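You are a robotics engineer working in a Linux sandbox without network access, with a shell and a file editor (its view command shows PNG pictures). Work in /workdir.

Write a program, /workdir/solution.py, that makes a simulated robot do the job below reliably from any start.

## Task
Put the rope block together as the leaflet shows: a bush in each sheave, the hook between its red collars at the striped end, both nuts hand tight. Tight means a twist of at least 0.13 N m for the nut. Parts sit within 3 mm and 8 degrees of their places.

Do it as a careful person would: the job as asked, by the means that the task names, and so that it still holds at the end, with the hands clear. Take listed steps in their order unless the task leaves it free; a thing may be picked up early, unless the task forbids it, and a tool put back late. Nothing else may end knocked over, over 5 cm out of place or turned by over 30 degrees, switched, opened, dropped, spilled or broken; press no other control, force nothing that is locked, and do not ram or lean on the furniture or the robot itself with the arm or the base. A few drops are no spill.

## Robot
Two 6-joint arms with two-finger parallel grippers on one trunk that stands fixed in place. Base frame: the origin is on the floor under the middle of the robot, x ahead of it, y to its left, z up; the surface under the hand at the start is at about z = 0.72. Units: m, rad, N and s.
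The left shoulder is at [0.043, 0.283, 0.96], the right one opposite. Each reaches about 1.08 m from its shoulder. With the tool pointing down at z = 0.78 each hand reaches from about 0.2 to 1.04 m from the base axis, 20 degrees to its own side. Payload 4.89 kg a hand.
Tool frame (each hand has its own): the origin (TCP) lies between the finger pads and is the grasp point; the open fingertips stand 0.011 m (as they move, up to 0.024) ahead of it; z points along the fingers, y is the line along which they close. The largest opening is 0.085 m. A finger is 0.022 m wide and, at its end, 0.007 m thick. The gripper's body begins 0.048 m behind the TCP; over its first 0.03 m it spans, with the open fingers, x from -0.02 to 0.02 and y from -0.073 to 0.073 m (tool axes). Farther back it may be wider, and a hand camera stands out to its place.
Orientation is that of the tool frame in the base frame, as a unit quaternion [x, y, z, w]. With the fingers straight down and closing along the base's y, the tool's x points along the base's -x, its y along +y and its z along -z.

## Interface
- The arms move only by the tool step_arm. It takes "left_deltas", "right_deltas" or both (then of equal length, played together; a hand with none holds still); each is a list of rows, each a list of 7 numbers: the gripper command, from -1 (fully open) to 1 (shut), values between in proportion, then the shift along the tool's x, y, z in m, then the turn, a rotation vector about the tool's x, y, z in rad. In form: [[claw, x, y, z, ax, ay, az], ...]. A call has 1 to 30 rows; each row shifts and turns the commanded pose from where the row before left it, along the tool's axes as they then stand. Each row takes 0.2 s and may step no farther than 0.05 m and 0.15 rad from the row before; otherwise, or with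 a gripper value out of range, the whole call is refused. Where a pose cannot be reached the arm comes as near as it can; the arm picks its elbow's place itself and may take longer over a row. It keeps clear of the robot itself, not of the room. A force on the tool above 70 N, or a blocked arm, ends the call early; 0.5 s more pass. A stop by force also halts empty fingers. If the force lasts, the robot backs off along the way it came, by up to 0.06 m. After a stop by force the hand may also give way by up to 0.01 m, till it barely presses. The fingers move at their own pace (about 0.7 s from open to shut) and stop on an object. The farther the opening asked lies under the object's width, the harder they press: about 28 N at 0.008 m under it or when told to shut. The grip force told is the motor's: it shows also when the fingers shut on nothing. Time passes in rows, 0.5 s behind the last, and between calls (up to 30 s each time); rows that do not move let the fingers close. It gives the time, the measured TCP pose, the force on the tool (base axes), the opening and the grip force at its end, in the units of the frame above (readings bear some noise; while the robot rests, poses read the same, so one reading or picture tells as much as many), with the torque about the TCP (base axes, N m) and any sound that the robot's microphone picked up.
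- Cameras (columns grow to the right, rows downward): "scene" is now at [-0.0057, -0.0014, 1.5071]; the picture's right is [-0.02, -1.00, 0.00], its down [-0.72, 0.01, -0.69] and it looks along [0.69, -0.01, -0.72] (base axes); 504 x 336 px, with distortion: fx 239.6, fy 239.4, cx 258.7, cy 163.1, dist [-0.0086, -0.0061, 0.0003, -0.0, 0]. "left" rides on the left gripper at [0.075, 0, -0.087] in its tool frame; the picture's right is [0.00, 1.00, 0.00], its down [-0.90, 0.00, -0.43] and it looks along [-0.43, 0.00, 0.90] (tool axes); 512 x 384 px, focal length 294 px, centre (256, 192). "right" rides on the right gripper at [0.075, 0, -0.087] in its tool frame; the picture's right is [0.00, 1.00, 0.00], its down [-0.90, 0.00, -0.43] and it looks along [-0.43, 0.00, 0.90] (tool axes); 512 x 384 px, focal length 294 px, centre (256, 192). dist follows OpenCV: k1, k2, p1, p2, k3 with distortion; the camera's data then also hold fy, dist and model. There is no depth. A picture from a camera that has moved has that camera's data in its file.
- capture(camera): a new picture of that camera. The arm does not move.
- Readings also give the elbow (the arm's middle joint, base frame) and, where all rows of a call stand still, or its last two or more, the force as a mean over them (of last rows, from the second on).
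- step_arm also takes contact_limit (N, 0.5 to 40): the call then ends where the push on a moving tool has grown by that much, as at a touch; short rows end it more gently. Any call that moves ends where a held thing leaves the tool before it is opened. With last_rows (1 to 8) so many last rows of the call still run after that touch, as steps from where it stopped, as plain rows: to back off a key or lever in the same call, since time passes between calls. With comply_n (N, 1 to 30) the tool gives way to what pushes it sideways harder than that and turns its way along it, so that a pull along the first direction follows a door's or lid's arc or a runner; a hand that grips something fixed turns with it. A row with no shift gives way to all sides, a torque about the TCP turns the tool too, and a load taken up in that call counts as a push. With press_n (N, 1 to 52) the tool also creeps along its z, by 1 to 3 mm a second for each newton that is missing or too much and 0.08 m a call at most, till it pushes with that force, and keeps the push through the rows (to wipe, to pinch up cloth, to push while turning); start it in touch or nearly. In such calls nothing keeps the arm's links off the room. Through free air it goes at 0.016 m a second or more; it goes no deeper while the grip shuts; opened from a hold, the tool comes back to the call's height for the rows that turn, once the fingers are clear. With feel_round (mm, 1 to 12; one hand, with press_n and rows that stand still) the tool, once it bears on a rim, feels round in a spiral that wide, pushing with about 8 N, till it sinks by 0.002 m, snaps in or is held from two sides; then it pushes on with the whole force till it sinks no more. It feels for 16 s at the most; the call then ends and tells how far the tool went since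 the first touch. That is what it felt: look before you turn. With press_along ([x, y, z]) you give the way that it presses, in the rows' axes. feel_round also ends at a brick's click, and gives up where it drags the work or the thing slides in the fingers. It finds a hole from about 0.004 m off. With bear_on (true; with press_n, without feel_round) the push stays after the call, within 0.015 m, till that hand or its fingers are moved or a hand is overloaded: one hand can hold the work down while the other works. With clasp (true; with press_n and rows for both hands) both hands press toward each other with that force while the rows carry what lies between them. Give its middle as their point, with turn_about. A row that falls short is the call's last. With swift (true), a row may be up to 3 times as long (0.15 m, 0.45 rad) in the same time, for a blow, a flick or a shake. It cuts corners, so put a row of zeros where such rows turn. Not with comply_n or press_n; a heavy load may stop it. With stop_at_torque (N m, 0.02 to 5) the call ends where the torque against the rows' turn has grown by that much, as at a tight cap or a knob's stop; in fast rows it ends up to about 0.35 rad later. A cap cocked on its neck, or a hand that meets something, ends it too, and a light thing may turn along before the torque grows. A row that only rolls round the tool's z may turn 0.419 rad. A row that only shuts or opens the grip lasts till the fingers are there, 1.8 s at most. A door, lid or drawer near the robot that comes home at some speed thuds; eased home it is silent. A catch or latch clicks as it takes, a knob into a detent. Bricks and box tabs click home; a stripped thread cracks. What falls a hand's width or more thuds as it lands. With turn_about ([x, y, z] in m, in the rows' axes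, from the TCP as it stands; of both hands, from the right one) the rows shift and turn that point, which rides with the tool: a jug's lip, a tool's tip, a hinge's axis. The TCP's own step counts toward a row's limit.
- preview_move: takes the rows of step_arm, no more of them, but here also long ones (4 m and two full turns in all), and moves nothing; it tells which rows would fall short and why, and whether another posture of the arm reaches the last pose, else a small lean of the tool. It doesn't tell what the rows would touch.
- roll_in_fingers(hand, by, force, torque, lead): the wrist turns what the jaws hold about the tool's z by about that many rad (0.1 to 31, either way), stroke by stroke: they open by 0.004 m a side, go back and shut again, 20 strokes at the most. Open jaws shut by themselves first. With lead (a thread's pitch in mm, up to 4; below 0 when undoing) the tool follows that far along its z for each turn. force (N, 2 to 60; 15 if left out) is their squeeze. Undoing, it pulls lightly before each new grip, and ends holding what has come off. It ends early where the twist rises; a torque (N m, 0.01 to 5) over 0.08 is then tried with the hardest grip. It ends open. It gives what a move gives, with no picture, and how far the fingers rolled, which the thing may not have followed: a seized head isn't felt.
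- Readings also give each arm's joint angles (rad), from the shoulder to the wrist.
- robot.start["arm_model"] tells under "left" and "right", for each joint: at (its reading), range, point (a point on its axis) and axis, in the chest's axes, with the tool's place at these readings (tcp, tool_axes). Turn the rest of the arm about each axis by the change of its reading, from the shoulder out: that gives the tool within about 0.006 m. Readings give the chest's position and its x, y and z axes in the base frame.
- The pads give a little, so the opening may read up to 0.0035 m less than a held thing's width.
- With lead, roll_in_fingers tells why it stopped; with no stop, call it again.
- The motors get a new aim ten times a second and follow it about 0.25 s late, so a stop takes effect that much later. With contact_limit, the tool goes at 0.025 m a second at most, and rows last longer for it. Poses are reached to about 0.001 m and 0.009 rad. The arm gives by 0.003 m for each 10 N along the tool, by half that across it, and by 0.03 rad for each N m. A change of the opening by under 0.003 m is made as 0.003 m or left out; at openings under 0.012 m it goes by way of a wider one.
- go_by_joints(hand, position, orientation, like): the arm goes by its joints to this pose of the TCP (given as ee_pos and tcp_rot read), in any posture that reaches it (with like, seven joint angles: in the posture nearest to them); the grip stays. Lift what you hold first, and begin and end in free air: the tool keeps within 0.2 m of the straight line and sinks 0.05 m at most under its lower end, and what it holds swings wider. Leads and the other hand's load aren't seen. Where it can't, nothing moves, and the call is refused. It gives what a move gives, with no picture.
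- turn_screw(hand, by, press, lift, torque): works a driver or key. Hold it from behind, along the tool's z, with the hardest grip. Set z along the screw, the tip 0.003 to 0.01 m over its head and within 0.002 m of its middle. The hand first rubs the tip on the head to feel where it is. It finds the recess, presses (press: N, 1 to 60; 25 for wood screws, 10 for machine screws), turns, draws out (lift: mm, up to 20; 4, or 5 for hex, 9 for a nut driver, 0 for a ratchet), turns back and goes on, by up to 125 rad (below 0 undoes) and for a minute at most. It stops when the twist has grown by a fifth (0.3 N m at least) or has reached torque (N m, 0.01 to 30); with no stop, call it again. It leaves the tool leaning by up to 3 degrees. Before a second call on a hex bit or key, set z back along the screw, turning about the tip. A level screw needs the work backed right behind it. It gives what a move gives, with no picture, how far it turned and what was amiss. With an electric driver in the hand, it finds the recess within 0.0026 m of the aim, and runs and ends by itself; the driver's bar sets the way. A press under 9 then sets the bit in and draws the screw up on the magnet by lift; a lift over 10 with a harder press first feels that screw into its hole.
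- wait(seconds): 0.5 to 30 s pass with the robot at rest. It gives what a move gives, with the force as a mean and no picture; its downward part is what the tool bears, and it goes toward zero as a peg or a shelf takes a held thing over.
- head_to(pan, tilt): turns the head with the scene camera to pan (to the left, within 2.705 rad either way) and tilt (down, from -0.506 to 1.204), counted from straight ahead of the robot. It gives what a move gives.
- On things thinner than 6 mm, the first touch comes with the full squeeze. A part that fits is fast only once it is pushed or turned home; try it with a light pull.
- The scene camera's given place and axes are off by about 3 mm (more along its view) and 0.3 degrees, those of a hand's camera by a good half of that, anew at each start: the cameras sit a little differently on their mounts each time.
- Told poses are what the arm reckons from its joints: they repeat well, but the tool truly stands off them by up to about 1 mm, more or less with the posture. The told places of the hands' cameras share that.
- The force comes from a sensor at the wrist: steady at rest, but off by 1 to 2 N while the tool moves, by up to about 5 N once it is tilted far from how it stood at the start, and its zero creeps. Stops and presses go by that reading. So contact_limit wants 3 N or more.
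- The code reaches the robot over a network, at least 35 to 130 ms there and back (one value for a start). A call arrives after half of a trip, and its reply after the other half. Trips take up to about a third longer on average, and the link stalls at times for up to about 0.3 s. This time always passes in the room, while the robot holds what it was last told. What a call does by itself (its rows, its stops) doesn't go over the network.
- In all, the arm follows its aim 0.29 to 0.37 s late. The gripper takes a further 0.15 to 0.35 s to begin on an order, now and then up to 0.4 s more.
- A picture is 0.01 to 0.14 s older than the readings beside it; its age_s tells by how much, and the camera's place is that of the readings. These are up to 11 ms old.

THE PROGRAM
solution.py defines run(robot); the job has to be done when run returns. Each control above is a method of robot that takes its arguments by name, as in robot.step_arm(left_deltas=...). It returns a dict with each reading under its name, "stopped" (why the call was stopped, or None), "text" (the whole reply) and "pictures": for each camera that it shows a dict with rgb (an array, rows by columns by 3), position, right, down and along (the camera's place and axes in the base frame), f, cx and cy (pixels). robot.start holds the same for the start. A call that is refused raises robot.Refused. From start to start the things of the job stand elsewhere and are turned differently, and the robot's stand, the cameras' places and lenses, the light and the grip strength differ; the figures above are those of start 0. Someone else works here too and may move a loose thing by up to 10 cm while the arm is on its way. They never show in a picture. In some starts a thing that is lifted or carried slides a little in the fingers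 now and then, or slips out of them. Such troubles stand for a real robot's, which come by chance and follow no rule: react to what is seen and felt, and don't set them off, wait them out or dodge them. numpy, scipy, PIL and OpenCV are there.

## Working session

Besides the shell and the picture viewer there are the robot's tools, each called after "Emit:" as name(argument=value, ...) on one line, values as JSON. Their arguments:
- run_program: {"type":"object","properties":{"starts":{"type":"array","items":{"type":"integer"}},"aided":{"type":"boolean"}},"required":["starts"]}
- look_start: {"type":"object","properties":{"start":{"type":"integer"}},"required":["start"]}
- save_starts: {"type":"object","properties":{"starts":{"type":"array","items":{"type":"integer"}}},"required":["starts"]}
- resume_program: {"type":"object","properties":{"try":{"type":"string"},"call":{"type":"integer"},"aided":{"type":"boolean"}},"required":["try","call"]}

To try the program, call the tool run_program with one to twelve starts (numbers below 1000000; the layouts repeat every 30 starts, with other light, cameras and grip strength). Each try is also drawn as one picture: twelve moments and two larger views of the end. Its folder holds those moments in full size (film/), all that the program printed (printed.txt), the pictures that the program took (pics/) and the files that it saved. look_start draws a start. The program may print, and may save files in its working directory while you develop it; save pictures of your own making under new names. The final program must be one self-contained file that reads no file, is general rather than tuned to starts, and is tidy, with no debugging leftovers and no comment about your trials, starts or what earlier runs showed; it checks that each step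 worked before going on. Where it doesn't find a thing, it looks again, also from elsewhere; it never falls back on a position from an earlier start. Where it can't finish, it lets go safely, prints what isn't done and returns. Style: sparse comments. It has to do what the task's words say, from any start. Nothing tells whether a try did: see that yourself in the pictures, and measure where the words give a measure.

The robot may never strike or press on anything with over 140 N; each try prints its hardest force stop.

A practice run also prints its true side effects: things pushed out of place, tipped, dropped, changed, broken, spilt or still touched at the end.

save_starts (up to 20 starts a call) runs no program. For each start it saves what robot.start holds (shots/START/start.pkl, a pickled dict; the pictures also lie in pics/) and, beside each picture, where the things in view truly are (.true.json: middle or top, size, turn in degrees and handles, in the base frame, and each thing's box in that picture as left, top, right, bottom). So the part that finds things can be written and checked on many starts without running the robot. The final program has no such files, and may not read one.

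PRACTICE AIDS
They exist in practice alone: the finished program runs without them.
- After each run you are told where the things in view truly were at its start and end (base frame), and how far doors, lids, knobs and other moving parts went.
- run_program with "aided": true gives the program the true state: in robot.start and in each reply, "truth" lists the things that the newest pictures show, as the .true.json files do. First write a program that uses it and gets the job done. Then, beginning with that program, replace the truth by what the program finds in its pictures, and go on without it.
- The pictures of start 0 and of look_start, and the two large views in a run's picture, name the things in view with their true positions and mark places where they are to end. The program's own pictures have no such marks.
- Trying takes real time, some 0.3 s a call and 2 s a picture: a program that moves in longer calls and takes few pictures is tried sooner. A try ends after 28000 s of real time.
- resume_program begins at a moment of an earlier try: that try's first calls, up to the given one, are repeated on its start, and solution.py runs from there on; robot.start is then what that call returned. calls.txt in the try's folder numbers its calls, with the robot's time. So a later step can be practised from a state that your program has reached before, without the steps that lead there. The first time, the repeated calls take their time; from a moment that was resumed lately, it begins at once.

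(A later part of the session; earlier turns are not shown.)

View /workdir/runs/016_start22/film.png

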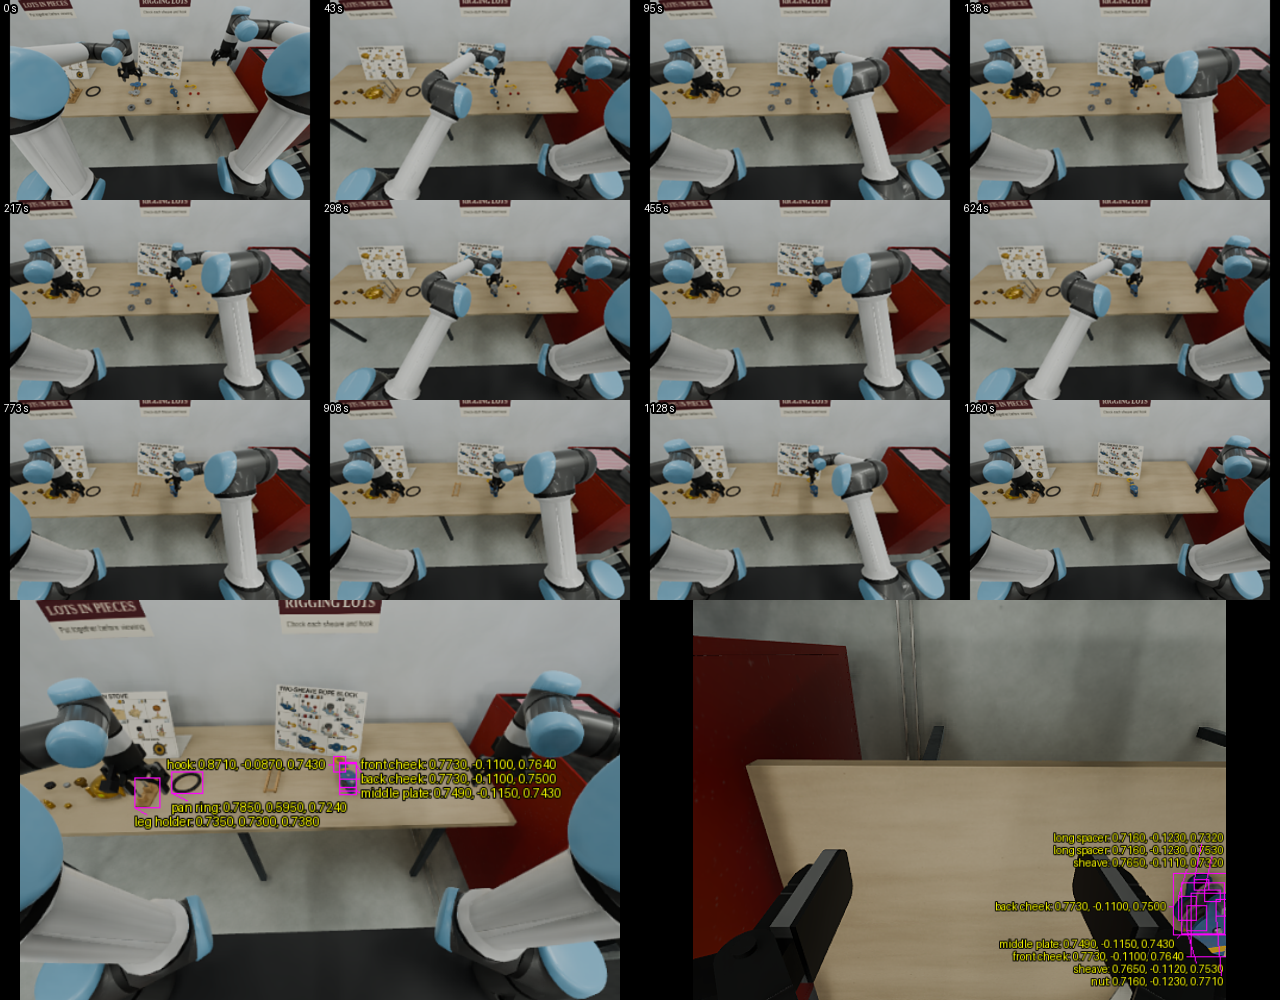

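```bash
cd /workdir/dev && wc -l p*.py dbg.py && cat p1_shapes.py
```

```text
  262 p1_shapes.py
  316 p2_vision.py
  210 p3_hand.py
  725 p4_task.py
  104 dbg.py
 1617 total
"""Assembles the two-sheave rope block in the order of its leaflet."""
import itertools

import cv2
import numpy as np
from scipy import ndimage
from scipy.optimize import least_squares
from scipy.spatial.transform import Rotation

MM = 0.001
UP = np.array([0.0, 0.0, 1.0])


# ---------------------------------------------------------------- poses

def pose(position=(0, 0, 0), yaw=0.0, turn=None):
    T = np.eye(4)
    T[:3, :3] = Rotation.from_rotvec((0, 0, yaw) if turn is None else turn).as_matrix()
    T[:3, 3] = position
    return T


def carry(T, points):
    return np.asarray(points) @ T[:3, :3].T + T[:3, 3]


def shifted(T, by):
    return pose(by) @ T


def at_height(T, z):
    return shifted(T, (z - T[2, 3]) * UP)


def yaw_of(T):
    return np.arctan2(T[1, 0], T[0, 0])


def tilt_of(T):
    return np.arccos(np.clip(abs(T[2, 2]), 0, 1))


def wrap(angle, period=2 * np.pi):
    return (angle + period / 2) % period - period / 2


def unit(v):
    return v / np.maximum(np.linalg.norm(v, axis=-1, keepdims=True), 1e-12)


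def level(xy, z):
    return np.c_[xy, np.zeros(len(xy)) + z]


def apart(A, B):
    return np.linalg.norm(A[:2, 3] - B[:2, 3])


def tool_down(position, yaw=0.0, lean=0.0):
    """Fingers down; at yaw 0 the camera is on the robot's side and looks ahead."""
    return pose(position, yaw) @ np.diag([-1.0, 1, -1, 1]) @ pose(turn=(0, lean, 0))


def tool_yaw(T):
    return np.arctan2(-T[0, 1], T[1, 1])


inv = np.linalg.inv


# ---------------------------------------------------------------- the parts

class Shape:
    """A flat part in its own frame: bars (x0, x1, radius) less bores (x, radius), in mm."""

    def __init__(self, name, colour, height, bars, bores=(), period=0.0, rings=(), bevel=0.0, chamfer=0.0):
        self.name, self.colour, self.period = name, colour, period
        self.height, self.bevel, self.chamfer = height * MM, bevel * MM, chamfer * MM
        self.bars = np.array(bars, float) * MM
        self.bores = np.array(bores, float).reshape(-1, 2) * MM
        self.rings = np.array(rings, float) * MM
        self.width = self.pinch = 2 * self.bars[0, 2]
        self.handle = np.eye(4)
        self.pins, self.stripe, self.tube = (), None, None

    def body(self, xy):
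        x, y = xy[..., 0], xy[..., 1]
        return np.min([np.hypot(x - np.clip(x, a, b), y) - r for a, b, r in self.bars], axis=0)

    def outside(self, xy):
        """Distance from the outline, below 0 within it."""
        d = self.body(xy)
        if self.tube is not None:
            to_tube = np.linalg.norm(xy[..., None, :] - self.tube[:, :2], axis=-1)
            d = np.minimum(d, (to_tube - self.tube[:, 2]).min(-1))
        return d

    def distance(self, points):
        """Roughly how far points are from the part and from all that is under it."""
        d = np.maximum(self.outside(points[:, :2]), points[:, 2] - self.height)
        for x, r, top in self.pins:
            d = np.minimum(d, np.maximum(np.hypot(points[:, 0] - x, points[:, 1]) - r, points[:, 2] - top))
        return d

    def prepare(self):
        grid = np.stack(np.meshgrid(np.arange(-90, 115, 0.5), np.arange(-50, 50, 0.5)), -1) * MM
        depth = self.outside(grid)
        solid = grid[depth < 0]
        self.area, self.middle = len(solid) * 0.25 * MM ** 2, np.append(solid.mean(0), 0)
        self.reach = np.linalg.norm(solid, axis=1).max()
        face = depth < -(0.8 * MM if self.area < 1e-3 else 2 * MM)
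        for x, r in self.bores:
            face &= np.hypot(grid[..., 0] - x, grid[..., 1]) > r + 0.9 * MM
        if self.stripe is not None:
            face &= np.abs(grid[..., 0] - self.stripe.mean()) > 8 * MM
            self.band = np.array([(self.stripe.mean(), y * MM) for y in range(-12, 13, 6)])
        pick = np.random.default_rng(0).choice
        self.face = pick(grid[face], 120, replace=False)
        self.around = pick(grid[(depth > 4 * MM) & (depth < 8 * MM)], 120, replace=False)
        self.rim, self.normal = self.outline()
        return self

    def outline(self):
        rim, normal = [], []
        for a, b, r in self.bars:
            p, n = circle(0, r)
            p[:, 0] += np.where(n[:, 0] > 0, b, a)
            rim.append(p), normal.append(n)
            for side in (-1, 1):
                x = np.arange(a + MM, b, 1.5 * MM)
                rim.append(np.c_[x, 0 * x + side * r]), normal.append(np.c_[0 * x, 0 * x + side])
        rim, normal = np.vstack(rim), np.vstack(normal)
        keep = self.outside(rim + 1.5 * MM * normal) > 1.45 * MM
        return rim[keep], normal[keep]

    def edges(self, eye):
        """Points on the edges that a camera at eye can see, with their tangents."""
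        points, tangents = [], []

        def add(xy, z, normal):
            points.append(level(xy, z))
            tangents.append(level(normal[:, ::-1] * (-1, 1), 0))

        def add_flanks(x, r, z):
            away = np.arccos(min(1.0, r / max(np.hypot(eye[0] - x, eye[1]), 1e-6)))
            for angle in np.arctan2(eye[1], eye[0] - x) + np.array([-away, away]):
                if away > 1.0:
                    points.append(np.c_[0 * z + x + r * np.cos(angle), 0 * z + r * np.sin(angle), z])
                    tangents.append(np.tile(UP, (len(z), 1)))

        top = self.height - self.bevel
        add(self.rim, top, self.normal)
        facing = (unit(eye - level(self.rim, 0))[:, :2] * self.normal).sum(1) * self.height > 1.2 * MM
        add(self.rim[facing], self.height - top, self.normal[facing])
        for x, r in () if self.pins else self.bores:
            p, n = circle(x, r)
            add(p, self.height - self.chamfer, n)
        for r in self.rings:
            p, n = circle(0, r)
            add(p, top, n)
        if self.stripe is not None:
            y = np.arange(-14, 15, 2) * MM
            for x in self.stripe:
                add(np.c_[0 * y + x, y], top, np.c_[0 * y + 1, 0 * y])
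        if self.tube is not None:
            line = level(self.tube[:, :2], self.height / 2)
            along = unit(np.gradient(line, axis=0))
            across = unit(np.cross(along, eye - line)) * self.tube[:, 2:]
            for side in (-1, 1):
                points.append((line + side * across)[3:-1]), tangents.append(along[3:-1])
        if not self.period and not len(self.rings):
            add_flanks(0, self.width / 2, np.arange(1.5 * MM, self.height - MM, MM))
        points, tangents = [np.vstack(points)], [np.vstack(tangents)]
        free = ~self.hides(points[0], eye, 1.5 * MM, body=False)
        points, tangents = [points[0][free]], [tangents[0][free]]
        for x, r, top in self.pins:
            p, n = circle(x, r - MM)
            add(p, top, n)
            add_flanks(x, r, np.arange(8 * MM, top - 2 * MM, 3 * MM))
        return np.vstack(points), np.vstack(tangents)

    def hides(self, points, eye, margin, body=True):
        """Which lines of sight from points to the eye pass through this part."""
        hidden = np.zeros(len(points), bool)
        sight = eye - points
        if body:
            rise = np.where(np.abs(sight[:, 2]) < 1e-6, 1e-6, sight[:, 2])
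            for z in np.linspace(0, self.height, 3 if self.height < 5 * MM else 7):
                share = (z - points[:, 2]) / rise
                hit = points[:, :2] + share[:, None] * sight[:, :2]
                hidden |= (share > 0.002) & (share < 1) & (self.outside(hit) < margin)
        for x, r, top in self.pins:
            flat = sight[:, :2]
            share = (((x, 0) - points[:, :2]) * flat).sum(1) / np.maximum((flat ** 2).sum(1), 1e-9)
            share = np.clip(share, 0, np.maximum((top - points[:, 2]) / sight[:, 2], 0))
            nearest = points[:, :2] + share[:, None] * flat
            hidden |= (share > 0) & (np.linalg.norm(nearest - (x, 0), axis=1) < r + margin)
        return hidden


class Hexagon(Shape):
    SIDES = np.array([(np.cos(a), np.sin(a)) for a in np.arange(6) * np.pi / 3])

    def body(self, xy):
        return (xy @ self.SIDES.T).max(-1) - self.width / 2

    def outline(self):
        steps = np.linspace(-0.22, 0.22, 6) * self.width
        rim = [n * self.width / 2 + s * np.array([-n[1], n[0]]) for n in self.SIDES for s in steps]
        return np.array(rim), np.repeat(self.SIDES, len(steps), axis=0)


def circle(x, r):
    count = max(24, int(2 * np.pi * r / (1.5 * MM)) // 4 * 4)
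    angles = (np.arange(count) + 0.5) * 2 * np.pi / count
    normal = np.c_[np.cos(angles), np.sin(angles)]
    return normal * r + (x, 0), normal


TURN = 2 * np.pi
PLAIN, AXLE, STRIPED = -50 * MM, 0.0, 66 * MM
PIN_TOP = {PLAIN: 60 * MM, AXLE: 48 * MM, STRIPED: 60 * MM}
CHEEK = [(0, 0, 33), (-50, 66, 17)], [(-50, 5.4), (0, 6.4), (66, 5.4)]

BACK = Shape('back cheek', 'blue', 4, *CHEEK, TURN)
FRONT = Shape('front cheek', 'blue', 4, *CHEEK, TURN)
PLATE = Shape('middle plate', 'grey', 4, [(0, 0, 33), (-50, 0, 17)], [(-50, 5.4), (0, 6.4)], TURN)
SHEAVE = Shape('sheave', 'grey', 16, [(0, 0, 28.8)], [(0, 10.45)], rings=(14.5, 22), bevel=0.1, chamfer=1.0)
BUSH = Shape('bush', 'gold', 17, [(0, 0, 9.8)], [(0, 6.35)], bevel=0.8, chamfer=0.8)
SPACER = Shape('spacer', 'black', 17, [(0, 0, 9)], [(0, 5.5)], bevel=0.6, chamfer=0.9)
COLLAR = Shape('collar', 'red', 12, [(0, 0, 12)], [(0, 5.4)], bevel=0.6, chamfer=0.9)
NUT = Hexagon('nut', 'grey', 11, [(0, 0, 8.5)], [(0, 5.2)], TURN / 6)
HOOK = Shape('hook', 'gold', 14, [(0, 0, 14)], [(0, 5.3)], TURN, bevel=0.5, chamfer=0.4)
REST = Shape('plate rest', 'table', 14, [(-68, 68, 30)])

BACK.pins = [(x, 6 * MM if x == AXLE else 5 * MM, top) for x, top in PIN_TOP.items()]
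BACK.stripe = FRONT.stripe = np.array([36, 48]) * MM
HOOK_LINE = np.array([
    (12, 0.5, 6), (22, 0, 5.9), (32.2, 1.5, 5.9), (40.5, 6.3, 6.1), (48.4, 12.9, 6.4), (57, 18.9, 6.5),
    (66, 20.9, 6.7), (75.5, 18.9, 6.7), (83.9, 11.5, 6.8), (87.2, 0, 6.9), (84.6, -10.3, 6.8),
    (77.1, -18.2, 5.6), (68, -20.9, 4.6), (60.8, -20.6, 3.9)]) * MM
HOOK.tube = ndimage.zoom(HOOK_LINE, (4, 1), order=1)
HOOK.handle, HOOK.pinch = pose((45.5 * MM, 10.5 * MM, 0), np.radians(38)), 13.5 * MM
NUT.handle = pose(yaw=TURN / 12)
REST_UNDER = {FRONT: pose((-0.001, -0.05, 0), TURN / 4), PLATE: pose((-0.006, 0.05, 0), TURN / 4)}
for _shape in (BACK, FRONT, PLATE, SHEAVE, BUSH, SPACER, COLLAR, NUT, HOOK, REST):
    _shape.prepare()

# The leaflet's steps: the part, its pin, and the height of its seat over the table.
STEPS = [(shape, pin, seat * MM) for shape, pin, seat in (
    (COLLAR, STRIPED, 4), (SPACER, PLAIN, 4), (BUSH, AXLE, 4),
    (SHEAVE, AXLE, 4), (PLATE, AXLE, 21), (HOOK, STRIPED, 16),
    (COLLAR, STRIPED, 30), (SPACER, PLAIN, 25), (BUSH, AXLE, 25),
    (SHEAVE, AXLE, 25), (FRONT, AXLE, 42), (NUT, PLAIN, 46), (NUT, STRIPED, 46))]
HOOK_STEP = STEPS[5]


def fingertips(gap):
    """How far the fingertips stand ahead of the TCP at this opening."""
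    return np.sqrt(0.057 ** 2 - ((gap - 0.0125) / 2) ** 2) - 0.0327
```

```bash
cd /workdir/dev && cat p2_vision.py
```

```text
# ---------------------------------------------------------------- seeing

def ramp(value, low, high):
    return np.clip((value - low) / (high - low), 0, 1)


def sample(image, pixels):
    flat = pixels.reshape(-1, 2).astype(np.float32)
    padded = np.resize(flat, (len(flat) // 1024 + 1, 1024, 2))
    values = cv2.remap(image, padded, None, cv2.INTER_LINEAR)
    return values.reshape(-1, *image.shape[2:])[:len(flat)].reshape(pixels.shape[:-1] + image.shape[2:])


def told_place(picture):
    axes = np.array([picture[k] for k in ('right', 'down', 'along')], float).T
    return pose(picture['position'], turn=Rotation.from_matrix(axes).as_rotvec())


class Camera:
    """What a hand's camera can see from one place, past its own fingers."""

    def __init__(self, picture, place, tool, gap):
        self.f, self.centre = picture['f'], np.array([picture['cx'], picture['cy']]) - 0.5
        self.size = picture['rgb'].shape[:2]
        self.place, self.eye, self.tool = place, place[:3, 3], tool
        self.open_view = self.past_fingers(gap)

    def project(self, points, place=None):
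        place = self.place if place is None else place
        q = (points - place[:3, 3]) @ place[:3, :3]
        return self.centre + self.f * q[..., :2] / np.maximum(q[..., 2:], 0.01)

    def onto(self, pixels, z):
        xy = (np.asarray(pixels, float) - self.centre) / self.f
        ray = np.concatenate([xy, np.ones_like(xy[..., :1])], -1) @ self.place[:3, :3].T
        return self.eye + ray * (z - self.eye[2]) / np.minimum(ray[..., 2:], -0.05)

    def past_fingers(self, gap):
        mask = np.ones(self.size, np.uint8)
        inner, tip = gap / 2, fingertips(gap)
        solids = [[(11, inner, tip), (11, inner + 8 * MM, tip), (11, inner, tip - 0.04),
                   (8, inner + 0.015, tip - 0.01), (8, inner + 0.016, tip - 0.04)],
                  [(14, inner, tip - 0.04), (12, inner + 0.03, tip - 0.04),
                   (19, min(inner, 0.014), -0.06), (19, 0.075, -0.06), (12, 0.075, -0.045)]]
        for side in (-1, 1):
            for solid in solids:
                corners = [(s * x * MM, side * y, z) for x, y, z in solid for s in (-1, 1)]
                pixels = self.project(carry(self.tool, corners))
                cv2.fillConvexPoly(mask, cv2.convexHull(np.round(pixels).astype(np.int32)), 0)
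        mask = cv2.erode(mask, np.ones((7, 7), np.uint8))
        mask[:3] = mask[-10:] = mask[:, :3] = mask[:, -3:] = 0
        return mask.astype(np.float32)

    def visible(self, points, others=()):
        seen = sample(self.open_view, self.project(points)) > 0.99
        for shape, T in others:
            back = inv(T)
            seen &= ~shape.hides(carry(back, points), carry(back, self.eye), 1.5 * MM)
        return seen

    def edges(self, shape, T, others=()):
        """The model's visible edge points, their normals in the picture, and their share."""
        points, tangents = shape.edges(carry(inv(T), self.eye))
        seen = self.visible(carry(T, points), others)
        points, tangents = points[seen], tangents[seen]
        along = unit(self.project(carry(T, points + 1e-4 * tangents)) - self.project(carry(T, points)))
        return points, along[:, ::-1] * (1, -1), seen.mean()


class View(Camera):
    """A picture of a hand's camera, with its colours told from the table's."""

    def __init__(self, picture, mount, tool, gap, table):
        self.told, self.table = told_place(picture), table
        super().__init__(picture, self.told @ mount, tool, gap)
        self.rgb = np.asarray(picture['rgb'], np.float32)
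        self.colours = self.classify()
        smooth = cv2.GaussianBlur(self.rgb, (0, 0), 0.6)
        light = smooth.mean(2, keepdims=True)
        self.tones = np.dstack([light, 1.2 * (smooth - light)])
        self.brightness = np.exp(cv2.GaussianBlur(np.log(light[..., 0] + 30), (0, 0), 3))

    def classify(self):
        logs = np.log(cv2.GaussianBlur(self.rgb, (0, 0), 0.8) + 8)
        tone = np.dstack([logs[..., 0] - logs[..., 1], logs[..., 2] - logs[..., 1], logs.mean(2)])
        rows, columns = self.size
        small = tone[2::4, 2::4]
        floor = self.onto(np.dstack(np.meshgrid(np.arange(2, columns, 4), np.arange(2, rows, 4))),
                          self.table)
        open_view = self.open_view[2::4, 2::4] > 0
        likely = open_view & (np.abs(floor[..., 0] - 0.7) < 0.22) & (np.abs(floor[..., 1]) < 0.46)
        seeds = small[likely if likely.sum() > 500 else open_view][:, :2]
        some = seeds[::max(1, len(seeds) // 300)]
        wood = some[np.argmax((np.abs(some[:, None] - some).sum(2) < 0.05).sum(1))]
        weight = (open_view & (np.abs(small[..., :2] - wood).sum(2) < 0.09)).astype(np.float32)
        overall = small[weight > 0].mean(0)
        local = ((cv2.GaussianBlur(small * weight[..., None], (0, 0), 8) + 0.02 * overall)
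                 / (cv2.GaussianBlur(weight, (0, 0), 8)[..., None] + 0.02))
        r, b, light = np.moveaxis(tone - cv2.resize(local, (columns, rows)), 2, 0)
        blue, red = ramp(b - r, 0.45, 0.6), ramp(r + 0.7 * np.minimum(b, 0), 0.2, 0.35)
        maps = {
            'blue': blue,
            'grey': ramp(b - r, 0.08, 0.15) * (1 - blue) * ramp(light, -1.0, -0.75),
            'red': red,
            'gold': ramp(r - b, 0.18, 0.32) * ramp(light, -1.7, -1.3) * (1 - red),
            'black': ramp(-light, 0.45, 0.75) * ramp(b - r, -0.25, -0.1) * (1 - blue),
            'table': (1 - ramp(np.abs(b - r), 0.08, 0.15)) * ramp(light, -1.0, -0.7)}
        return {name: (value * self.open_view).astype(np.float32) for name, value in maps.items()}

    def contrast(self, pixels, normals):
        along = normals[..., ::-1] * (0.7, -0.7)
        step = sum(sample(self.tones, pixels + 0.7 * normals + s * along)
                   - sample(self.tones, pixels - 0.7 * normals + s * along) for s in (-1, 1))
        return np.linalg.norm(step, axis=-1) / 2

    def nearest_edges(self, pixels, normals, span):
        """For each pixel the best edge along its normal: its offset and its strength."""
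        offsets = np.arange(-span - 0.5, span + 0.51, 0.25)
        g = self.contrast(pixels[:, None] + offsets[:, None] * normals[:, None], normals[:, None])
        g = ndimage.gaussian_filter1d(g, 1.2, axis=1) / sample(self.brightness, pixels)[:, None]
        before, at, after = g[:, :-2], g[:, 1:-1], g[:, 2:]
        merit = ((at > before) & (at >= after)) * np.sqrt(at) * np.exp(-(offsets[1:-1] / span) ** 2)
        i, k = np.arange(len(g)), merit.argmax(1)
        bend = np.minimum(before[i, k] - 2 * at[i, k] + after[i, k], -1e-9)
        offset = offsets[k + 1] + np.clip(0.125 * (before[i, k] - after[i, k]) / bend, -0.2, 0.2)
        return offset, at[i, k] * (merit[i, k] > 0)

    def share(self, colour, xy, z, T, others=()):
        """How much of these points of a part shows this colour; None if few are in view."""
        points = carry(T, level(xy, z))
        points = points[self.visible(points, others)]
        if len(points) < 0.15 * len(xy):
            return None
        return sample(self.colours[colour], self.project(points)).mean()


class Fit:
    """A part's model drawn onto a picture's edges.

    slack: how far the start may be off, along and about the part's own axes.
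    """

    def __init__(self, view, shape, start, slack, others=(), spans=(3, 2, 1.5, 1.5)):
        self.view, self.shape, self.others = view, shape, others
        self.T, self.match, self.merit, self.seen = start, 0.0, 0.0, 0.0
        slack, change = np.array(slack, float), np.zeros(6)
        slack[5] *= shape.period > 0

        def moved(c):
            return start @ pose(c[:3] * slack[:3], turn=c[3:] * slack[3:])

        for span in spans:
            points, normals, self.seen = view.edges(shape, moved(change), others)
            if len(points) < 12:
                return
            pixels = view.project(carry(moved(change), points))
            offset, strength = view.nearest_edges(pixels, normals, span)
            found = pixels + offset[:, None] * normals
            trust = ramp(strength, 0.02, 0.1)

            def misses(c):
                return ((view.project(carry(moved(c), points)) - found) * normals).sum(1)

            for _ in range(3):
                miss = misses(change)
                slope = np.array([misses(change + 1e-3 * e) - miss for e in np.eye(6)]).T / 1e-3
                weight = trust / (1 + (miss / (span / 3)) ** 2)
                change = change - np.linalg.solve(slope.T * weight @ slope + np.eye(6),
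                                                  slope.T * weight @ miss + change)
        self.T = moved(change)
        close = (np.abs(misses(change)) < 1.0) * trust
        self.match = close.mean()
        self.merit = (np.exp(-(misses(change) / 0.6) ** 2) * trust).mean()
        self.pairs = points, found, normals, close

    def colour(self):
        shape = self.shape
        return self.view.share(shape.colour, shape.face, shape.height, self.T, self.others) or 0.0


def search(view, shape, starts, radius, others=(), axes=((1, 0, 0), (0, 1, 0))):
    """The shift of one of these poses whose edges fall best on the picture's."""
    best, best_score = starts[0], -1.0
    step = max(0.9 * np.linalg.norm(starts[0][:3, 3] - view.eye) / view.f, radius / 12)
    line = np.arange(-round(radius / step), round(radius / step) + 1) * step
    shifts = np.dstack(np.meshgrid(line, line)).reshape(-1, 2) @ np.array(axes, float)
    for T in starts:
        points, normals, _ = view.edges(shape, T, others)
        if len(points) < 12:
            continue
        thin = slice(None, None, 1 + len(points) // 130)
        pixels = view.project(carry(T, points[thin]) + shifts[:, None])
        strength = view.contrast(pixels, normals[thin]) / np.maximum(sample(view.brightness, pixels), 30)
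        scores = np.minimum(strength, 0.2).mean(1)
        if scores.max() > best_score:
            best, best_score = shifted(T, shifts[scores.argmax()]), scores.max()
    return best


def by_colour(view, patches, middle, radius):
    """The level pose near middle at which patches (points, colour, weight) best meet their colours."""
    line = np.arange(-radius, radius + MM, 5 * MM)
    shifts = np.dstack(np.meshgrid(line, line, [0.0])).reshape(-1, 3)
    best, best_score = None, -np.inf
    for yaw in np.arange(0, TURN, TURN / 48):
        T = pose(middle, yaw)
        scores = sum(weight * sample(view.colours[colour], view.project(carry(T, points) + shifts[:, None])).mean(1)
                     for points, colour, weight in patches)
        if scores.max() > best_score:
            best, best_score = shifted(T, shifts[scores.argmax()]), scores.max()
    return best


def long_part(view, shape, middle):
    """The pose of a long part that best covers a blob of its colour."""
    patches = [(shape.face[:60], shape.colour, 1.0), (shape.around[:60], shape.colour, -1.0)]
    if shape.stripe is not None:
        patches.append((shape.band, 'gold', 0.3))
    patches = [(level(xy, 0.7 * shape.height) - shape.middle, *rest) for xy, *rest in patches]
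    return by_colour(view, patches, middle, 0.02) @ pose(-shape.middle)


def lying_flat(height=1.0 * MM):
    return 5 * MM, 5 * MM, height, 1e-4, 1e-4, 0.2


def settle(view, shape, T, radius, others=(), spread=0.07, slack=lying_flat()):
    """Fits a part that lies flat within radius of this pose."""
    if not shape.period:
        turns = [0.0]
    elif shape is NUT:
        turns = np.arange(-3, 3) * TURN / 36
    else:
        turns = np.arange(-round(spread / 0.023), round(spread / 0.023) + 1) * 0.023
    starts = [T @ pose(shape.middle, turn) @ pose(-shape.middle) for turn in turns]
    return Fit(view, shape, search(view, shape, starts, radius, others), slack, others)


def blobs(view, colour, z, least, most):
    """Where patches of this colour lie, if their area on the level z is within bounds."""
    mask = (view.colours[colour] > 0.5).astype(np.uint8)
    mask = cv2.morphologyEx(mask, cv2.MORPH_CLOSE, np.ones((3, 3), np.uint8))
    _, _, stats, centres = cv2.connectedComponentsWithStats(mask)
    for stat, centre in zip(stats[1:], centres[1:]):
        at, right, below = view.onto(centre + np.array([(0, 0), (1, 0), (0, 1)]), z)
        if least < stat[4] * abs(np.cross(right - at, below - at)[2]) < most:
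            yield at


def detect(view, shape, others=()):
    """All parts of one kind that lie flat in this view, the best fit first."""
    levels = [view.table + REST.height, view.table] if shape in (FRONT, PLATE) else [view.table]
    most = 1.6 * shape.area + 1.6 * shape.width * shape.height
    if shape.period == TURN:
        most *= 1.6
    fits = []
    for at in blobs(view, shape.colour, levels[0] + shape.height / 2, 0.25 * shape.area, most):
        if not (0.35 < at[0] < 1.05 and abs(at[1]) < 0.72):
            continue
        if not view.visible(at[None] - UP * shape.height / 2, others)[0]:
            continue
        starts = [pose((at[0], at[1], z)) for z in levels]
        if shape.period == TURN:
            tries = [settle(view, shape, long_part(view, shape, T[:3, 3]), 0.014, others, 0.12) for T in starts]
        else:
            tries = [settle(view, shape, T, 6 * MM + 0.1 * shape.width, others) for T in starts]
        fit = max(tries, key=lambda f: f.merit)
        if genuine(fit) and all(apart(fit.T, f.T) > shape.width / 2 for f in fits):
            fits.append(fit)
    return sorted(fits, key=lambda f: -f.match)


def genuine(fit):
    view, shape = fit.view, fit.shape
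    if fit.match < 0.6 or fit.seen < 0.6 or fit.colour() < 0.35:
        return False
    on_table = view.share('table', shape.around, view.table - fit.T[2, 3], fit.T,
                          [*fit.others, (shape, fit.T)])
    if on_table is not None and on_table < 0.4:
        return False
    if shape in (BACK, FRONT):
        pins = pin_share(view, fit.T)
        return pins is not None and (pins > 0.3) == (shape is BACK)
    return True


def pin_share(view, T):
    """How far pins are seen to stand on a cheek at this pose."""
    points = [(x, 0, z) for x, top in PIN_TOP.items() for z in np.linspace(0.6, 0.97, 6) * top]
    points = carry(shifted(T, (0, 0, view.table - T[2, 3])), points)
    points = points[view.visible(points)]
    return sample(view.colours['grey'], view.project(points)).mean() if len(points) > 8 else None


def overlap(a, b):
    """Whether two things, each with a shape and a pose T, claim the same place."""
    if a.shape.area < b.shape.area:
        a, b = b, a
    points = carry(inv(a.T) @ b.T, level(b.shape.face, 0))
    return (a.shape.outside(points[:, :2]) < MM).mean() > 0.4


def detect_all(view, shapes, others=()):
    """The parts of these kinds in a view; of two that claim one place the better is kept."""
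    fits = [fit for shape in shapes for fit in detect(view, shape, others)]
    kept = []
    for fit in sorted(fits, key=lambda f: -(f.match * f.colour() + 0.3 * (f.shape.area > 7e-4))):
        if any(overlap(fit, k) for k in kept):
            continue
        if not view.visible(carry(fit.T, [fit.shape.middle + UP * fit.shape.height]),
                            [(k.shape, k.T) for k in kept if k.shape is BACK])[0]:
            continue
        kept.append(fit)
    return kept
```

```bash
cd /workdir/dev && cat p3_hand.py; cat dbg.py; cat build.sh; cat last.sh
```

```text
# ---------------------------------------------------------------- moving

class Trouble(Exception):
    """A step did not go as meant and has to be looked at again."""


def hand_points(gap):
    """Points on the hand's outside in the tool frame."""
    inner, tip = gap / 2, fingertips(gap)
    points = []
    for back, half, thick in ((0, 11, 7.5), (12, 11, 13), (28, 11, 16), (40, 15, 28), (55, 19, 38)):
        points += [(x * half * MM, side * (inner + y * thick * MM), tip - back * MM)
                   for x in (-1, 0, 1) for y in (0, 0.5, 1) for side in (-1, 1)]
    for angle in np.arange(12) * TURN / 12:
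        c, s = np.cos(angle), np.sin(angle)
        points += [(0.038 * c, 0.074 * s, -0.07), (0.075 + 0.03 * c, 0.03 * s, -0.078),
                   (0.075 + 0.03 * c, 0.03 * s, -0.11), (0.045 * c, 0.045 * s, -0.15),
                   (0.06 * c, 0.06 * s, -0.23)]
    return np.array(points)


class Hand:
    WIDEST = 0.085

    def __init__(self, rig, side):
        self.rig, self.side = rig, side
        model = rig.now['arm_model'][side]
        self.shoulder = np.array(model['point'][0]) + rig.now['chest position']
        self.picture = rig.now['pictures'][side]
        self.aim, self.opening = self.tool, self.WIDEST
        self.camera = inv(self.tool) @ told_place(self.picture)
        self.mount, self.calibrated = np.eye(4), False
        self.table = 0.72
        self.around, self.load = None, None
        self.held, self.match = np.eye(4), 0.0

    def reading(self, name):
        return self.rig.now[f'{self.side}_{name}']

    @property
    def tool(self):
        return pose(self.reading('ee_pos'), turn=Rotation.from_quat(self.reading('tcp_rot')).as_rotvec())

    @property
    def gap(self):
        return self.reading('finger_gap')

    def bearing(self, position):
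        """The direction of the arm's plane when the tool is at this position."""
        x, y = position[:2] - self.shoulder[:2]
        return np.arctan2(y, x) + np.sign(self.shoulder[1]) * np.arcsin(0.134 / max(np.hypot(x, y), 0.2))

    def twist(self, T):
        """How far the wrist is turned from its middle at this tool pose."""
        return wrap(tool_yaw(T) - self.bearing(T[:3, 3]))

    def heading(self, T):
        return self.bearing(T[:3, 3]) + self.twist(T)

    def spare(self, T):
        """How much reach is left at this tool pose; below 0 it is out of reach."""
        wrist = carry(T, (0, 0, -0.242)) - self.shoulder
        out = np.sqrt(max(wrist[0] ** 2 + wrist[1] ** 2 - 0.134 ** 2, 0)) - 0.1
        return min(0.8 - np.hypot(out, wrist[2]), 0.3 * (2.85 - abs(self.twist(T))))

    def play(self, rows, **limits):
        claw = float(np.clip(1 - 2 * self.opening / self.WIDEST, -1, 1))
        rows = [[claw, *map(float, row)] for row in rows]
        for i in range(0, len(rows), 30):
            stopped = self.rig.call('step_arm', **{f'{self.side}_deltas': rows[i:i + 30]}, **limits)
            if stopped:
                return stopped
        return None

    def between(self, start, goal, count):
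        """Poses on the straight way; the yaw never passes the wrist's end stop."""
        yaws = self.heading(start), self.heading(goal)
        leans = [Rotation.from_matrix((inv(tool_down(T[:3, 3], yaw)) @ T)[:3, :3]).as_rotvec()
                 for T, yaw in zip((start, goal), yaws)]
        return [tool_down(start[:3, 3] + s * (goal[:3, 3] - start[:3, 3]), yaws[0] + s * (yaws[1] - yaws[0]))
                @ pose(turn=leans[0] + s * (leans[1] - leans[0])) for s in np.linspace(0, 1, count + 1)]

    def move(self, goal, step=0.04, turn_step=0.13, **limits):
        """Goes straight to a pose; tells why it stopped, if it did."""
        start, way = self.aim, goal[:3, 3] - self.aim[:3, 3]
        length = np.linalg.norm(way)
        turn = sum(np.linalg.norm(row[3:]) for row in rows_along(self.between(start, goal, 8)))
        path = self.between(start, goal, int(max(length / step, turn / turn_step)) + 1)
        stopped = self.play(rows_along(path), **limits)
        if stopped and turn < 0.02 and 'contact_limit' in limits:
            self.aim = shifted(start, way * ((self.tool - start)[:3, 3] @ way) / max(length, 1e-6) ** 2)
        elif stopped:
            self.aim = self.tool
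        else:
            self.aim = goal
            self.reckon(0.7 if length > 0.05 else 0.0 if limits else 0.3)
        return stopped

    def reckon(self, gain):
        """Draws the pose that the arm is thought to aim at toward the measured one."""
        off = inv(self.aim) @ self.tool
        turn = Rotation.from_matrix(off[:3, :3]).as_rotvec()
        if np.linalg.norm(turn) > 0.03 or np.linalg.norm(off[:3, 3]) > 4 * MM:
            self.aim = self.tool
        else:
            self.aim = self.aim @ pose(gain * off[:3, 3], turn=0.4 * gain * turn)

    def go(self, goal, step=0.04):
        stopped = self.move(goal, step)
        self.check_load()
        if stopped or np.linalg.norm((self.tool - goal)[:3, 3]) > 0.01:
            raise Trouble(f'the {self.side} hand did not get there ({stopped})')

    def follow(self, path):
        self.play(rows_along([self.aim, *path]))
        self.aim = path[-1]
        self.check_load()

    def lower(self, z, step=4 * MM, force=4.0):
        """Goes down to the height z; True if it touches something on the way."""
        stopped = self.move(shifted(self.aim, (z - self.tool[2, 3]) * UP), step, contact_limit=force)
        self.check_load()
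        return stopped is not None

    def home_in(self, goal, lever):
        """Comes down over a pose again and again till the joints' play is taken up."""
        for _ in range(5):
            shift = (goal - self.tool)[:3, 3] * (1, 1, 0)
            turn = wrap(tool_yaw(goal) - tool_yaw(self.tool))
            if np.hypot(np.linalg.norm(shift), lever * turn) < 0.25 * MM:
                return
            aim = shifted(self.aim @ pose(yaw=-turn * (lever > 0)), shift)
            self.follow([shifted(aim, rise * MM * UP) for rise in (6, 6, 4, 2, 0)])

    def rest(self):
        """The steady force and torque on the tool."""
        self.play(np.zeros((3, 6)))
        return np.array([*self.reading('wrist_force'), *self.reading('torque')])

    def rub(self, radius, press):
        """Goes down by press, and then once round a small circle."""
        middle = shifted(self.aim, -press * UP)
        ring = [shifted(middle, (radius * np.cos(a), radius * np.sin(a), 0)) for a in np.arange(13) * TURN / 10]
        self.follow([middle, *ring, middle])

    def reach_down(self, goal):
        """Goes over a pose and carefully down to it."""
        if apart(goal, self.tool) > MM or abs(wrap(tool_yaw(goal) - tool_yaw(self.tool))) > 0.01:
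            self.go(at_height(goal, self.aim[2, 3]))
        if self.lower(goal[2, 3], 5 * MM, 5.0) and self.tool[2, 3] > goal[2, 3] + 1.5 * MM:
            raise Trouble(f'the {self.side} hand met something on its way down')

    def close_on(self, shape):
        self.open_to(shape.pinch - 9 * MM if shape.pinch > 0.021 else 0.0)
        self.around = shape
        if abs(self.gap + 0.7 * MM - shape.pinch) > 3 * MM:
            raise Trouble(f'the {shape.name} is not between the fingers')

    def let_go(self):
        if self.around:
            self.open_to(max(self.gap, self.around.pinch) + 0.012)
        self.load = self.around = None

    def check_load(self):
        if self.load and self.gap < self.load.pinch - 5 * MM:
            name, self.load = self.load.name, None
            raise Trouble(f'the {name} slipped out of the fingers')

    def open_to(self, width):
        width = min(width, self.WIDEST)
        if abs(width - self.opening) > 1e-6:
            self.opening = width
            self.play([np.zeros(6)])

    def look(self):
        self.rig.call('capture', camera=self.side)
        self.picture = self.rig.now['pictures'][self.side]
        tool = told_place(self.picture) @ inv(self.camera)
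        return View(self.picture, self.mount, tool, self.gap, self.table)

    def would_see(self, tool):
        return Camera(self.picture, tool @ self.camera @ self.mount, tool, self.gap)

    def facing(self, point, yaw, height, lean=0.0, slope=-0.2):
        """The tool pose whose camera is this high over a point and has it in the upper picture."""
        T = tool_down((0, 0, 0), yaw, lean)
        camera = T @ self.camera
        ray = camera[:3, :3] @ (0, slope, 1)
        return shifted(T, point + ray * height / ray[2] - camera[:3, 3])


def rows_along(path):
    steps = [inv(a) @ b for a, b in zip(path, path[1:])]
    return [np.append(T[:3, 3], Rotation.from_matrix(T[:3, :3]).as_rotvec()) for T in steps]


class Rig:
    def __init__(self, robot):
        self.robot, self.now = robot, dict(robot.start)
        self.hands = [Hand(self, side) for side in ('left', 'right')]

    def call(self, control, **arguments):
        try:
            reply = getattr(self.robot, control)(**arguments)
        except self.robot.Refused as refusal:
            raise Trouble(f'{control} was refused ({refusal})') from refusal
        self.now.update(reply)
        return reply.get('stopped')


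# ---- development hooks
import pickle as _pk, os as _os, traceback as _tb, functools as _ft
np.set_printoptions(precision=2, suppress=True, linewidth=200)
_N = {'calls': 0, 'fits': [], 'view': None}
_SH = {s.name: s for s in (BACK, REST, *KINDS)}
_LOG = open('log.txt', 'w', buffering=1)
def _log(*a): print('[%d %.0fs]' % (_N['calls'], _N['job'].rig.now['t']), *a, file=_LOG)
def _say(*a): _log(*a); print('[%d]' % _N['calls'], *a)
_call = Rig.call
def _counted(self, control, **kw):
    _N['calls'] += 1
    out = _call(self, control, **kw)
    if out and control != 'capture' and 'as much as was asked' not in out: _log('   stopped: %s' % out[:250])
    snd = [l for l in self.now.get('text', '').split('\n') if 'sound' in l or 'heard' in l]
    if snd: _say('  ', snd)
    return out
Rig.call = _counted
_look = Hand.look
def _saved_look(self):
    v = _look(self)
    v.number = _N['calls']; v.truth = self.rig.now.get('truth'); v.drawn = []
    job = _N.get('job')
    _pk.dump(dict(pic=self.picture, mount=self.mount, tool=v.tool, gap=self.gap, table=self.table, side=self.side, truth=v.truth, calibrated=self.calibrated,
                  load=self.load and (self.load.name, self.held), block=job.block, done=job.done, parts=[(p.shape.name, p.T) for p in job.bench.parts]), open('v%04d.pkl' % v.number, 'wb'))
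    return v
Hand.look = _saved_look
_init = Fit.__init__
def _fit_init(self, *a, **k):
    _init(self, *a, **k); _N['fit'] = self
Fit.__init__ = _fit_init
_TN = {'bush': 'bronze bush', 'spacer': 'long spacer', 'collar': 'hook collar'}
_OFF = {'back cheek': (8, 0, 30), 'front cheek': (8, 0, 2), 'middle plate': (-17, 0, 2), 'hook': (42, 2, 7)}
def _err(fit):
    tr = getattr(fit.view, 'truth', None)
    if not tr: return ''
    c = carry(fit.T, np.array(_OFF.get(fit.shape.name, (0, 0, fit.shape.height * 500))) * MM)
    c2 = [t for t in tr if t['name'] == _TN.get(fit.shape.name, fit.shape.name)]
    if not c2: return 'no truth'
    t = min(c2, key=lambda t: np.linalg.norm(c - t['centre']))
    return 'err %s tilt %s' % (np.round((c - t['centre']) * 1000, 1), t['tilt']) + (' dyaw %.1f' % np.degrees(wrap(yaw_of(fit.T) - np.radians(t['yaw']), fit.shape.period)) if fit.shape.period else '')
def _desc(f): return '%s m%.2f s%.2f c%.2f at %s %.1f %s' % (f.shape.name, f.match, f.seen, f.colour(), np.round(f.T[:3, 3] * 1000, 1), np.degrees(yaw_of(f.T)), _err(f))
def _wrap(cls, name, before=None, after=None):
    old = getattr(cls, name, None)
    if old is None: return
    @_ft.wraps(old)
    def new(self, *a, **k):
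        ctx = before(self, *a, **k) if before else None
        try: out = old(self, *a, **k)
        except Trouble as t:
            if after: after(self, ctx, t, *a, **k)
            raise
        if after: after(self, ctx, out, *a, **k)
        return out
    setattr(cls, name, new)
class _P(_pk.Pickler):
    def persistent_id(self, o):
        if isinstance(o, Shape): return o.name
def _checkpoint(self, *a):
    _log('=== step', self.done, STEPS[min(self.done, 12)][0].name)
    b = self.bench
    st = dict(job={k: v for k, v in vars(self).items() if k not in ('rig', 'bench', 'hands', 'taken')}, parts=[dict(vars(p)) for p in b.parts], rest=b.rest and dict(vars(b.rest)), bare=b.bare, front=b.front,
              hands=[{k: v for k, v in vars(h).items() if k != 'rig'} for h in self.hands], calls=_N['calls'], arm_model=self.rig.now['arm_model'])
    _P(open('s%04d.pkl' % _N['calls'], 'wb')).dump(st)
_wrap(Job, 'do', _checkpoint)
_wrap(Job, 'refit', None, lambda s, c, o, *a: _log('  refit', _desc(_N['fit'])))
_wrap(Job, 'take', lambda s, h, p, g: _log('take', p.shape.name, h.side, np.round(p.T[:3, 3] * 1000), 'twist %.0f' % np.degrees(h.twist(p.T @ g)), 'spare %.3f' % h.spare(p.T @ g)), lambda s, c, o, h, *a: _log('  gap', h.gap))
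_wrap(Job, 'fit_load', lambda s, h, v: h.held.copy(), lambda s, c, o, h, v: _log('  held', _desc(o if isinstance(o, Fit) else _N['fit']), 'moved', (h.held - c)[:3, 3] * 1000, 'tilt %.1f' % np.degrees(tilt_of(h.held)), 'gap', h.gap))
_wrap(Site, 'fit_block', None, lambda s, c, o, *a, **k: _log('  block', 'OK' if o else 'FAILED', _desc(_N['fit'])))
_wrap(Job, 'on_pin', None, lambda s, c, o, step: _log('  on_pin', 'YES' if isinstance(o, np.ndarray) else 'NO', _desc(_N['fit']), 'off', (inv(s.seat(step)) @ _N['fit'].T)[:3, 3] * 1000, 'tilt %.1f swing %.1f' % (np.degrees(tilt_of(_N['fit'].T)), np.degrees(wrap(yaw_of(_N['fit'].T) - yaw_of(s.block))))))
_wrap(Site, 'calibrate', None, lambda s, c, o, h: _log('calibrated', h.side, h.calibrated, 'table %.1f' % (h.table * 1000), h.mount[:3, 3] * 1000))
_wrap(Site, 'survey', None, lambda s, c, o, *a: _log('survey', a, 'missing', [m.name for m in s.missing()], [(p.shape.name, round(p.score, 2), np.round(p.T[:2, 3] * 1000).tolist()) for p in s.bench.parts if p.score < 0.6 or p not in s.bench.best(p.shape, s.needed(p.shape))]))
_wrap(Hand, 'lower', None, lambda s, c, o, z, *a, **k: _log('  lower', o, 'left %.1f' % ((s.tool[2, 3] - z) * 1000), 'xy', (s.tool - s.aim)[:2, 3] * 1000, s.reading('wrist_force')))
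_wrap(Hand, 'rub', lambda s, *a: s.tool, lambda s, c, o, r, p: _say('  rub', s.load and s.load.name, r * 1000, (s.tool - c)[:3, 3] * 1000, s.reading('wrist_force')))
_wrap(Hand, 'rest', None, lambda s, c, o: _log('  rest', o, 'z %.1f' % (s.tool[2, 3] * 1000)))
_wrap(Hand, 'home_in', lambda s, g, l: (_N['calls'], (s.tool - g)[:2, 3] * 1000), lambda s, c, o, g, l: _log('  home', c[1], '->', (s.tool - g)[:2, 3] * 1000, 'dyaw %.2f' % np.degrees(wrap(tool_yaw(s.tool) - tool_yaw(g))), 'n', _N['calls'] - c[0]))
_wrap(Hand, 'follow', None, lambda s, c, o, p: len(p) == 4 and _log('  twist', s.reading('torque')[2], 'yaw %.1f' % np.degrees(s.heading(s.tool)), s.gap))
_wrap(Site, 'spot_block', None, lambda s, c, o, v: _say('spot_block', bool(o)))
_wrap(Job, 'take_hold', lambda s, step, T: _say('take_hold', step[0].name))
_wrap(Job, 'point_hook', _checkpoint)
_wrap(Hand, 'move', None, lambda s, c, o, g, *a, **k: 'stop_at_torque' in k and _log('  stroke', o and o[:40], 'z %.1f' % (s.tool[2, 3] * 1000), 'yaw %.0f' % np.degrees(s.heading(s.tool)), s.reading('wrist_force'), s.reading('torque'), s.gap))
_wrap(Job, 'shift', lambda s, parts, f: _say('shift', parts[0].shape.name))
_tinit = Trouble.__init__
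def _trouble_init(self, *a): _tinit(self, *a); _log('TROUBLE', *a); print('[%d]' % _N['calls'], end=' ')
Trouble.__init__ = _trouble_init
class _U(_pk.Unpickler):
    def persistent_load(self, n): return _SH[n]
def _part(d):
    p = Part.__new__(Part); vars(p).update(d); return p
def _resume(robot, path):
    st = _U(open(path, 'rb')).load()
    robot.start = dict(robot.start, arm_model=st['arm_model'], pictures={h['side']: h['picture'] for h in st['hands']})
    job = Job(robot); vars(job).update(st['job'])
    job.bench.bare, job.bench.front = st['bare'], st['front']
    job.bench.parts = [_part(d) for d in st['parts']]; job.bench.rest = st['rest'] and _part(st['rest'])
    for h, d in zip(job.hands, st['hands']): vars(h).update(d)
    _N['calls'] = st['calls']; _N['job'] = job
    return job
def run(robot):
    job = Job(robot); _N['job'] = job
    try: job.work()
    except Exception: _say(_tb.format_exc())
    try: job.stand_back()
    except Exception: _say(_tb.format_exc())
    _say('END done', job.done)
#!/bin/bash
cd /workdir/dev; cat p1_shapes.py p2_vision.py p3_hand.py p4_task.py "$@" > ../solution.py; python3 -c "import ast;ast.parse(open('../solution.py').read())"
#!/bin/bash
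cd /workdir; d=$(ls -d runs/*_start$1 runs/*_start$1_* 2>/dev/null| sort | tail -1); echo $d; cat $d/printed.txt | cut -c1-${2:-260}
```

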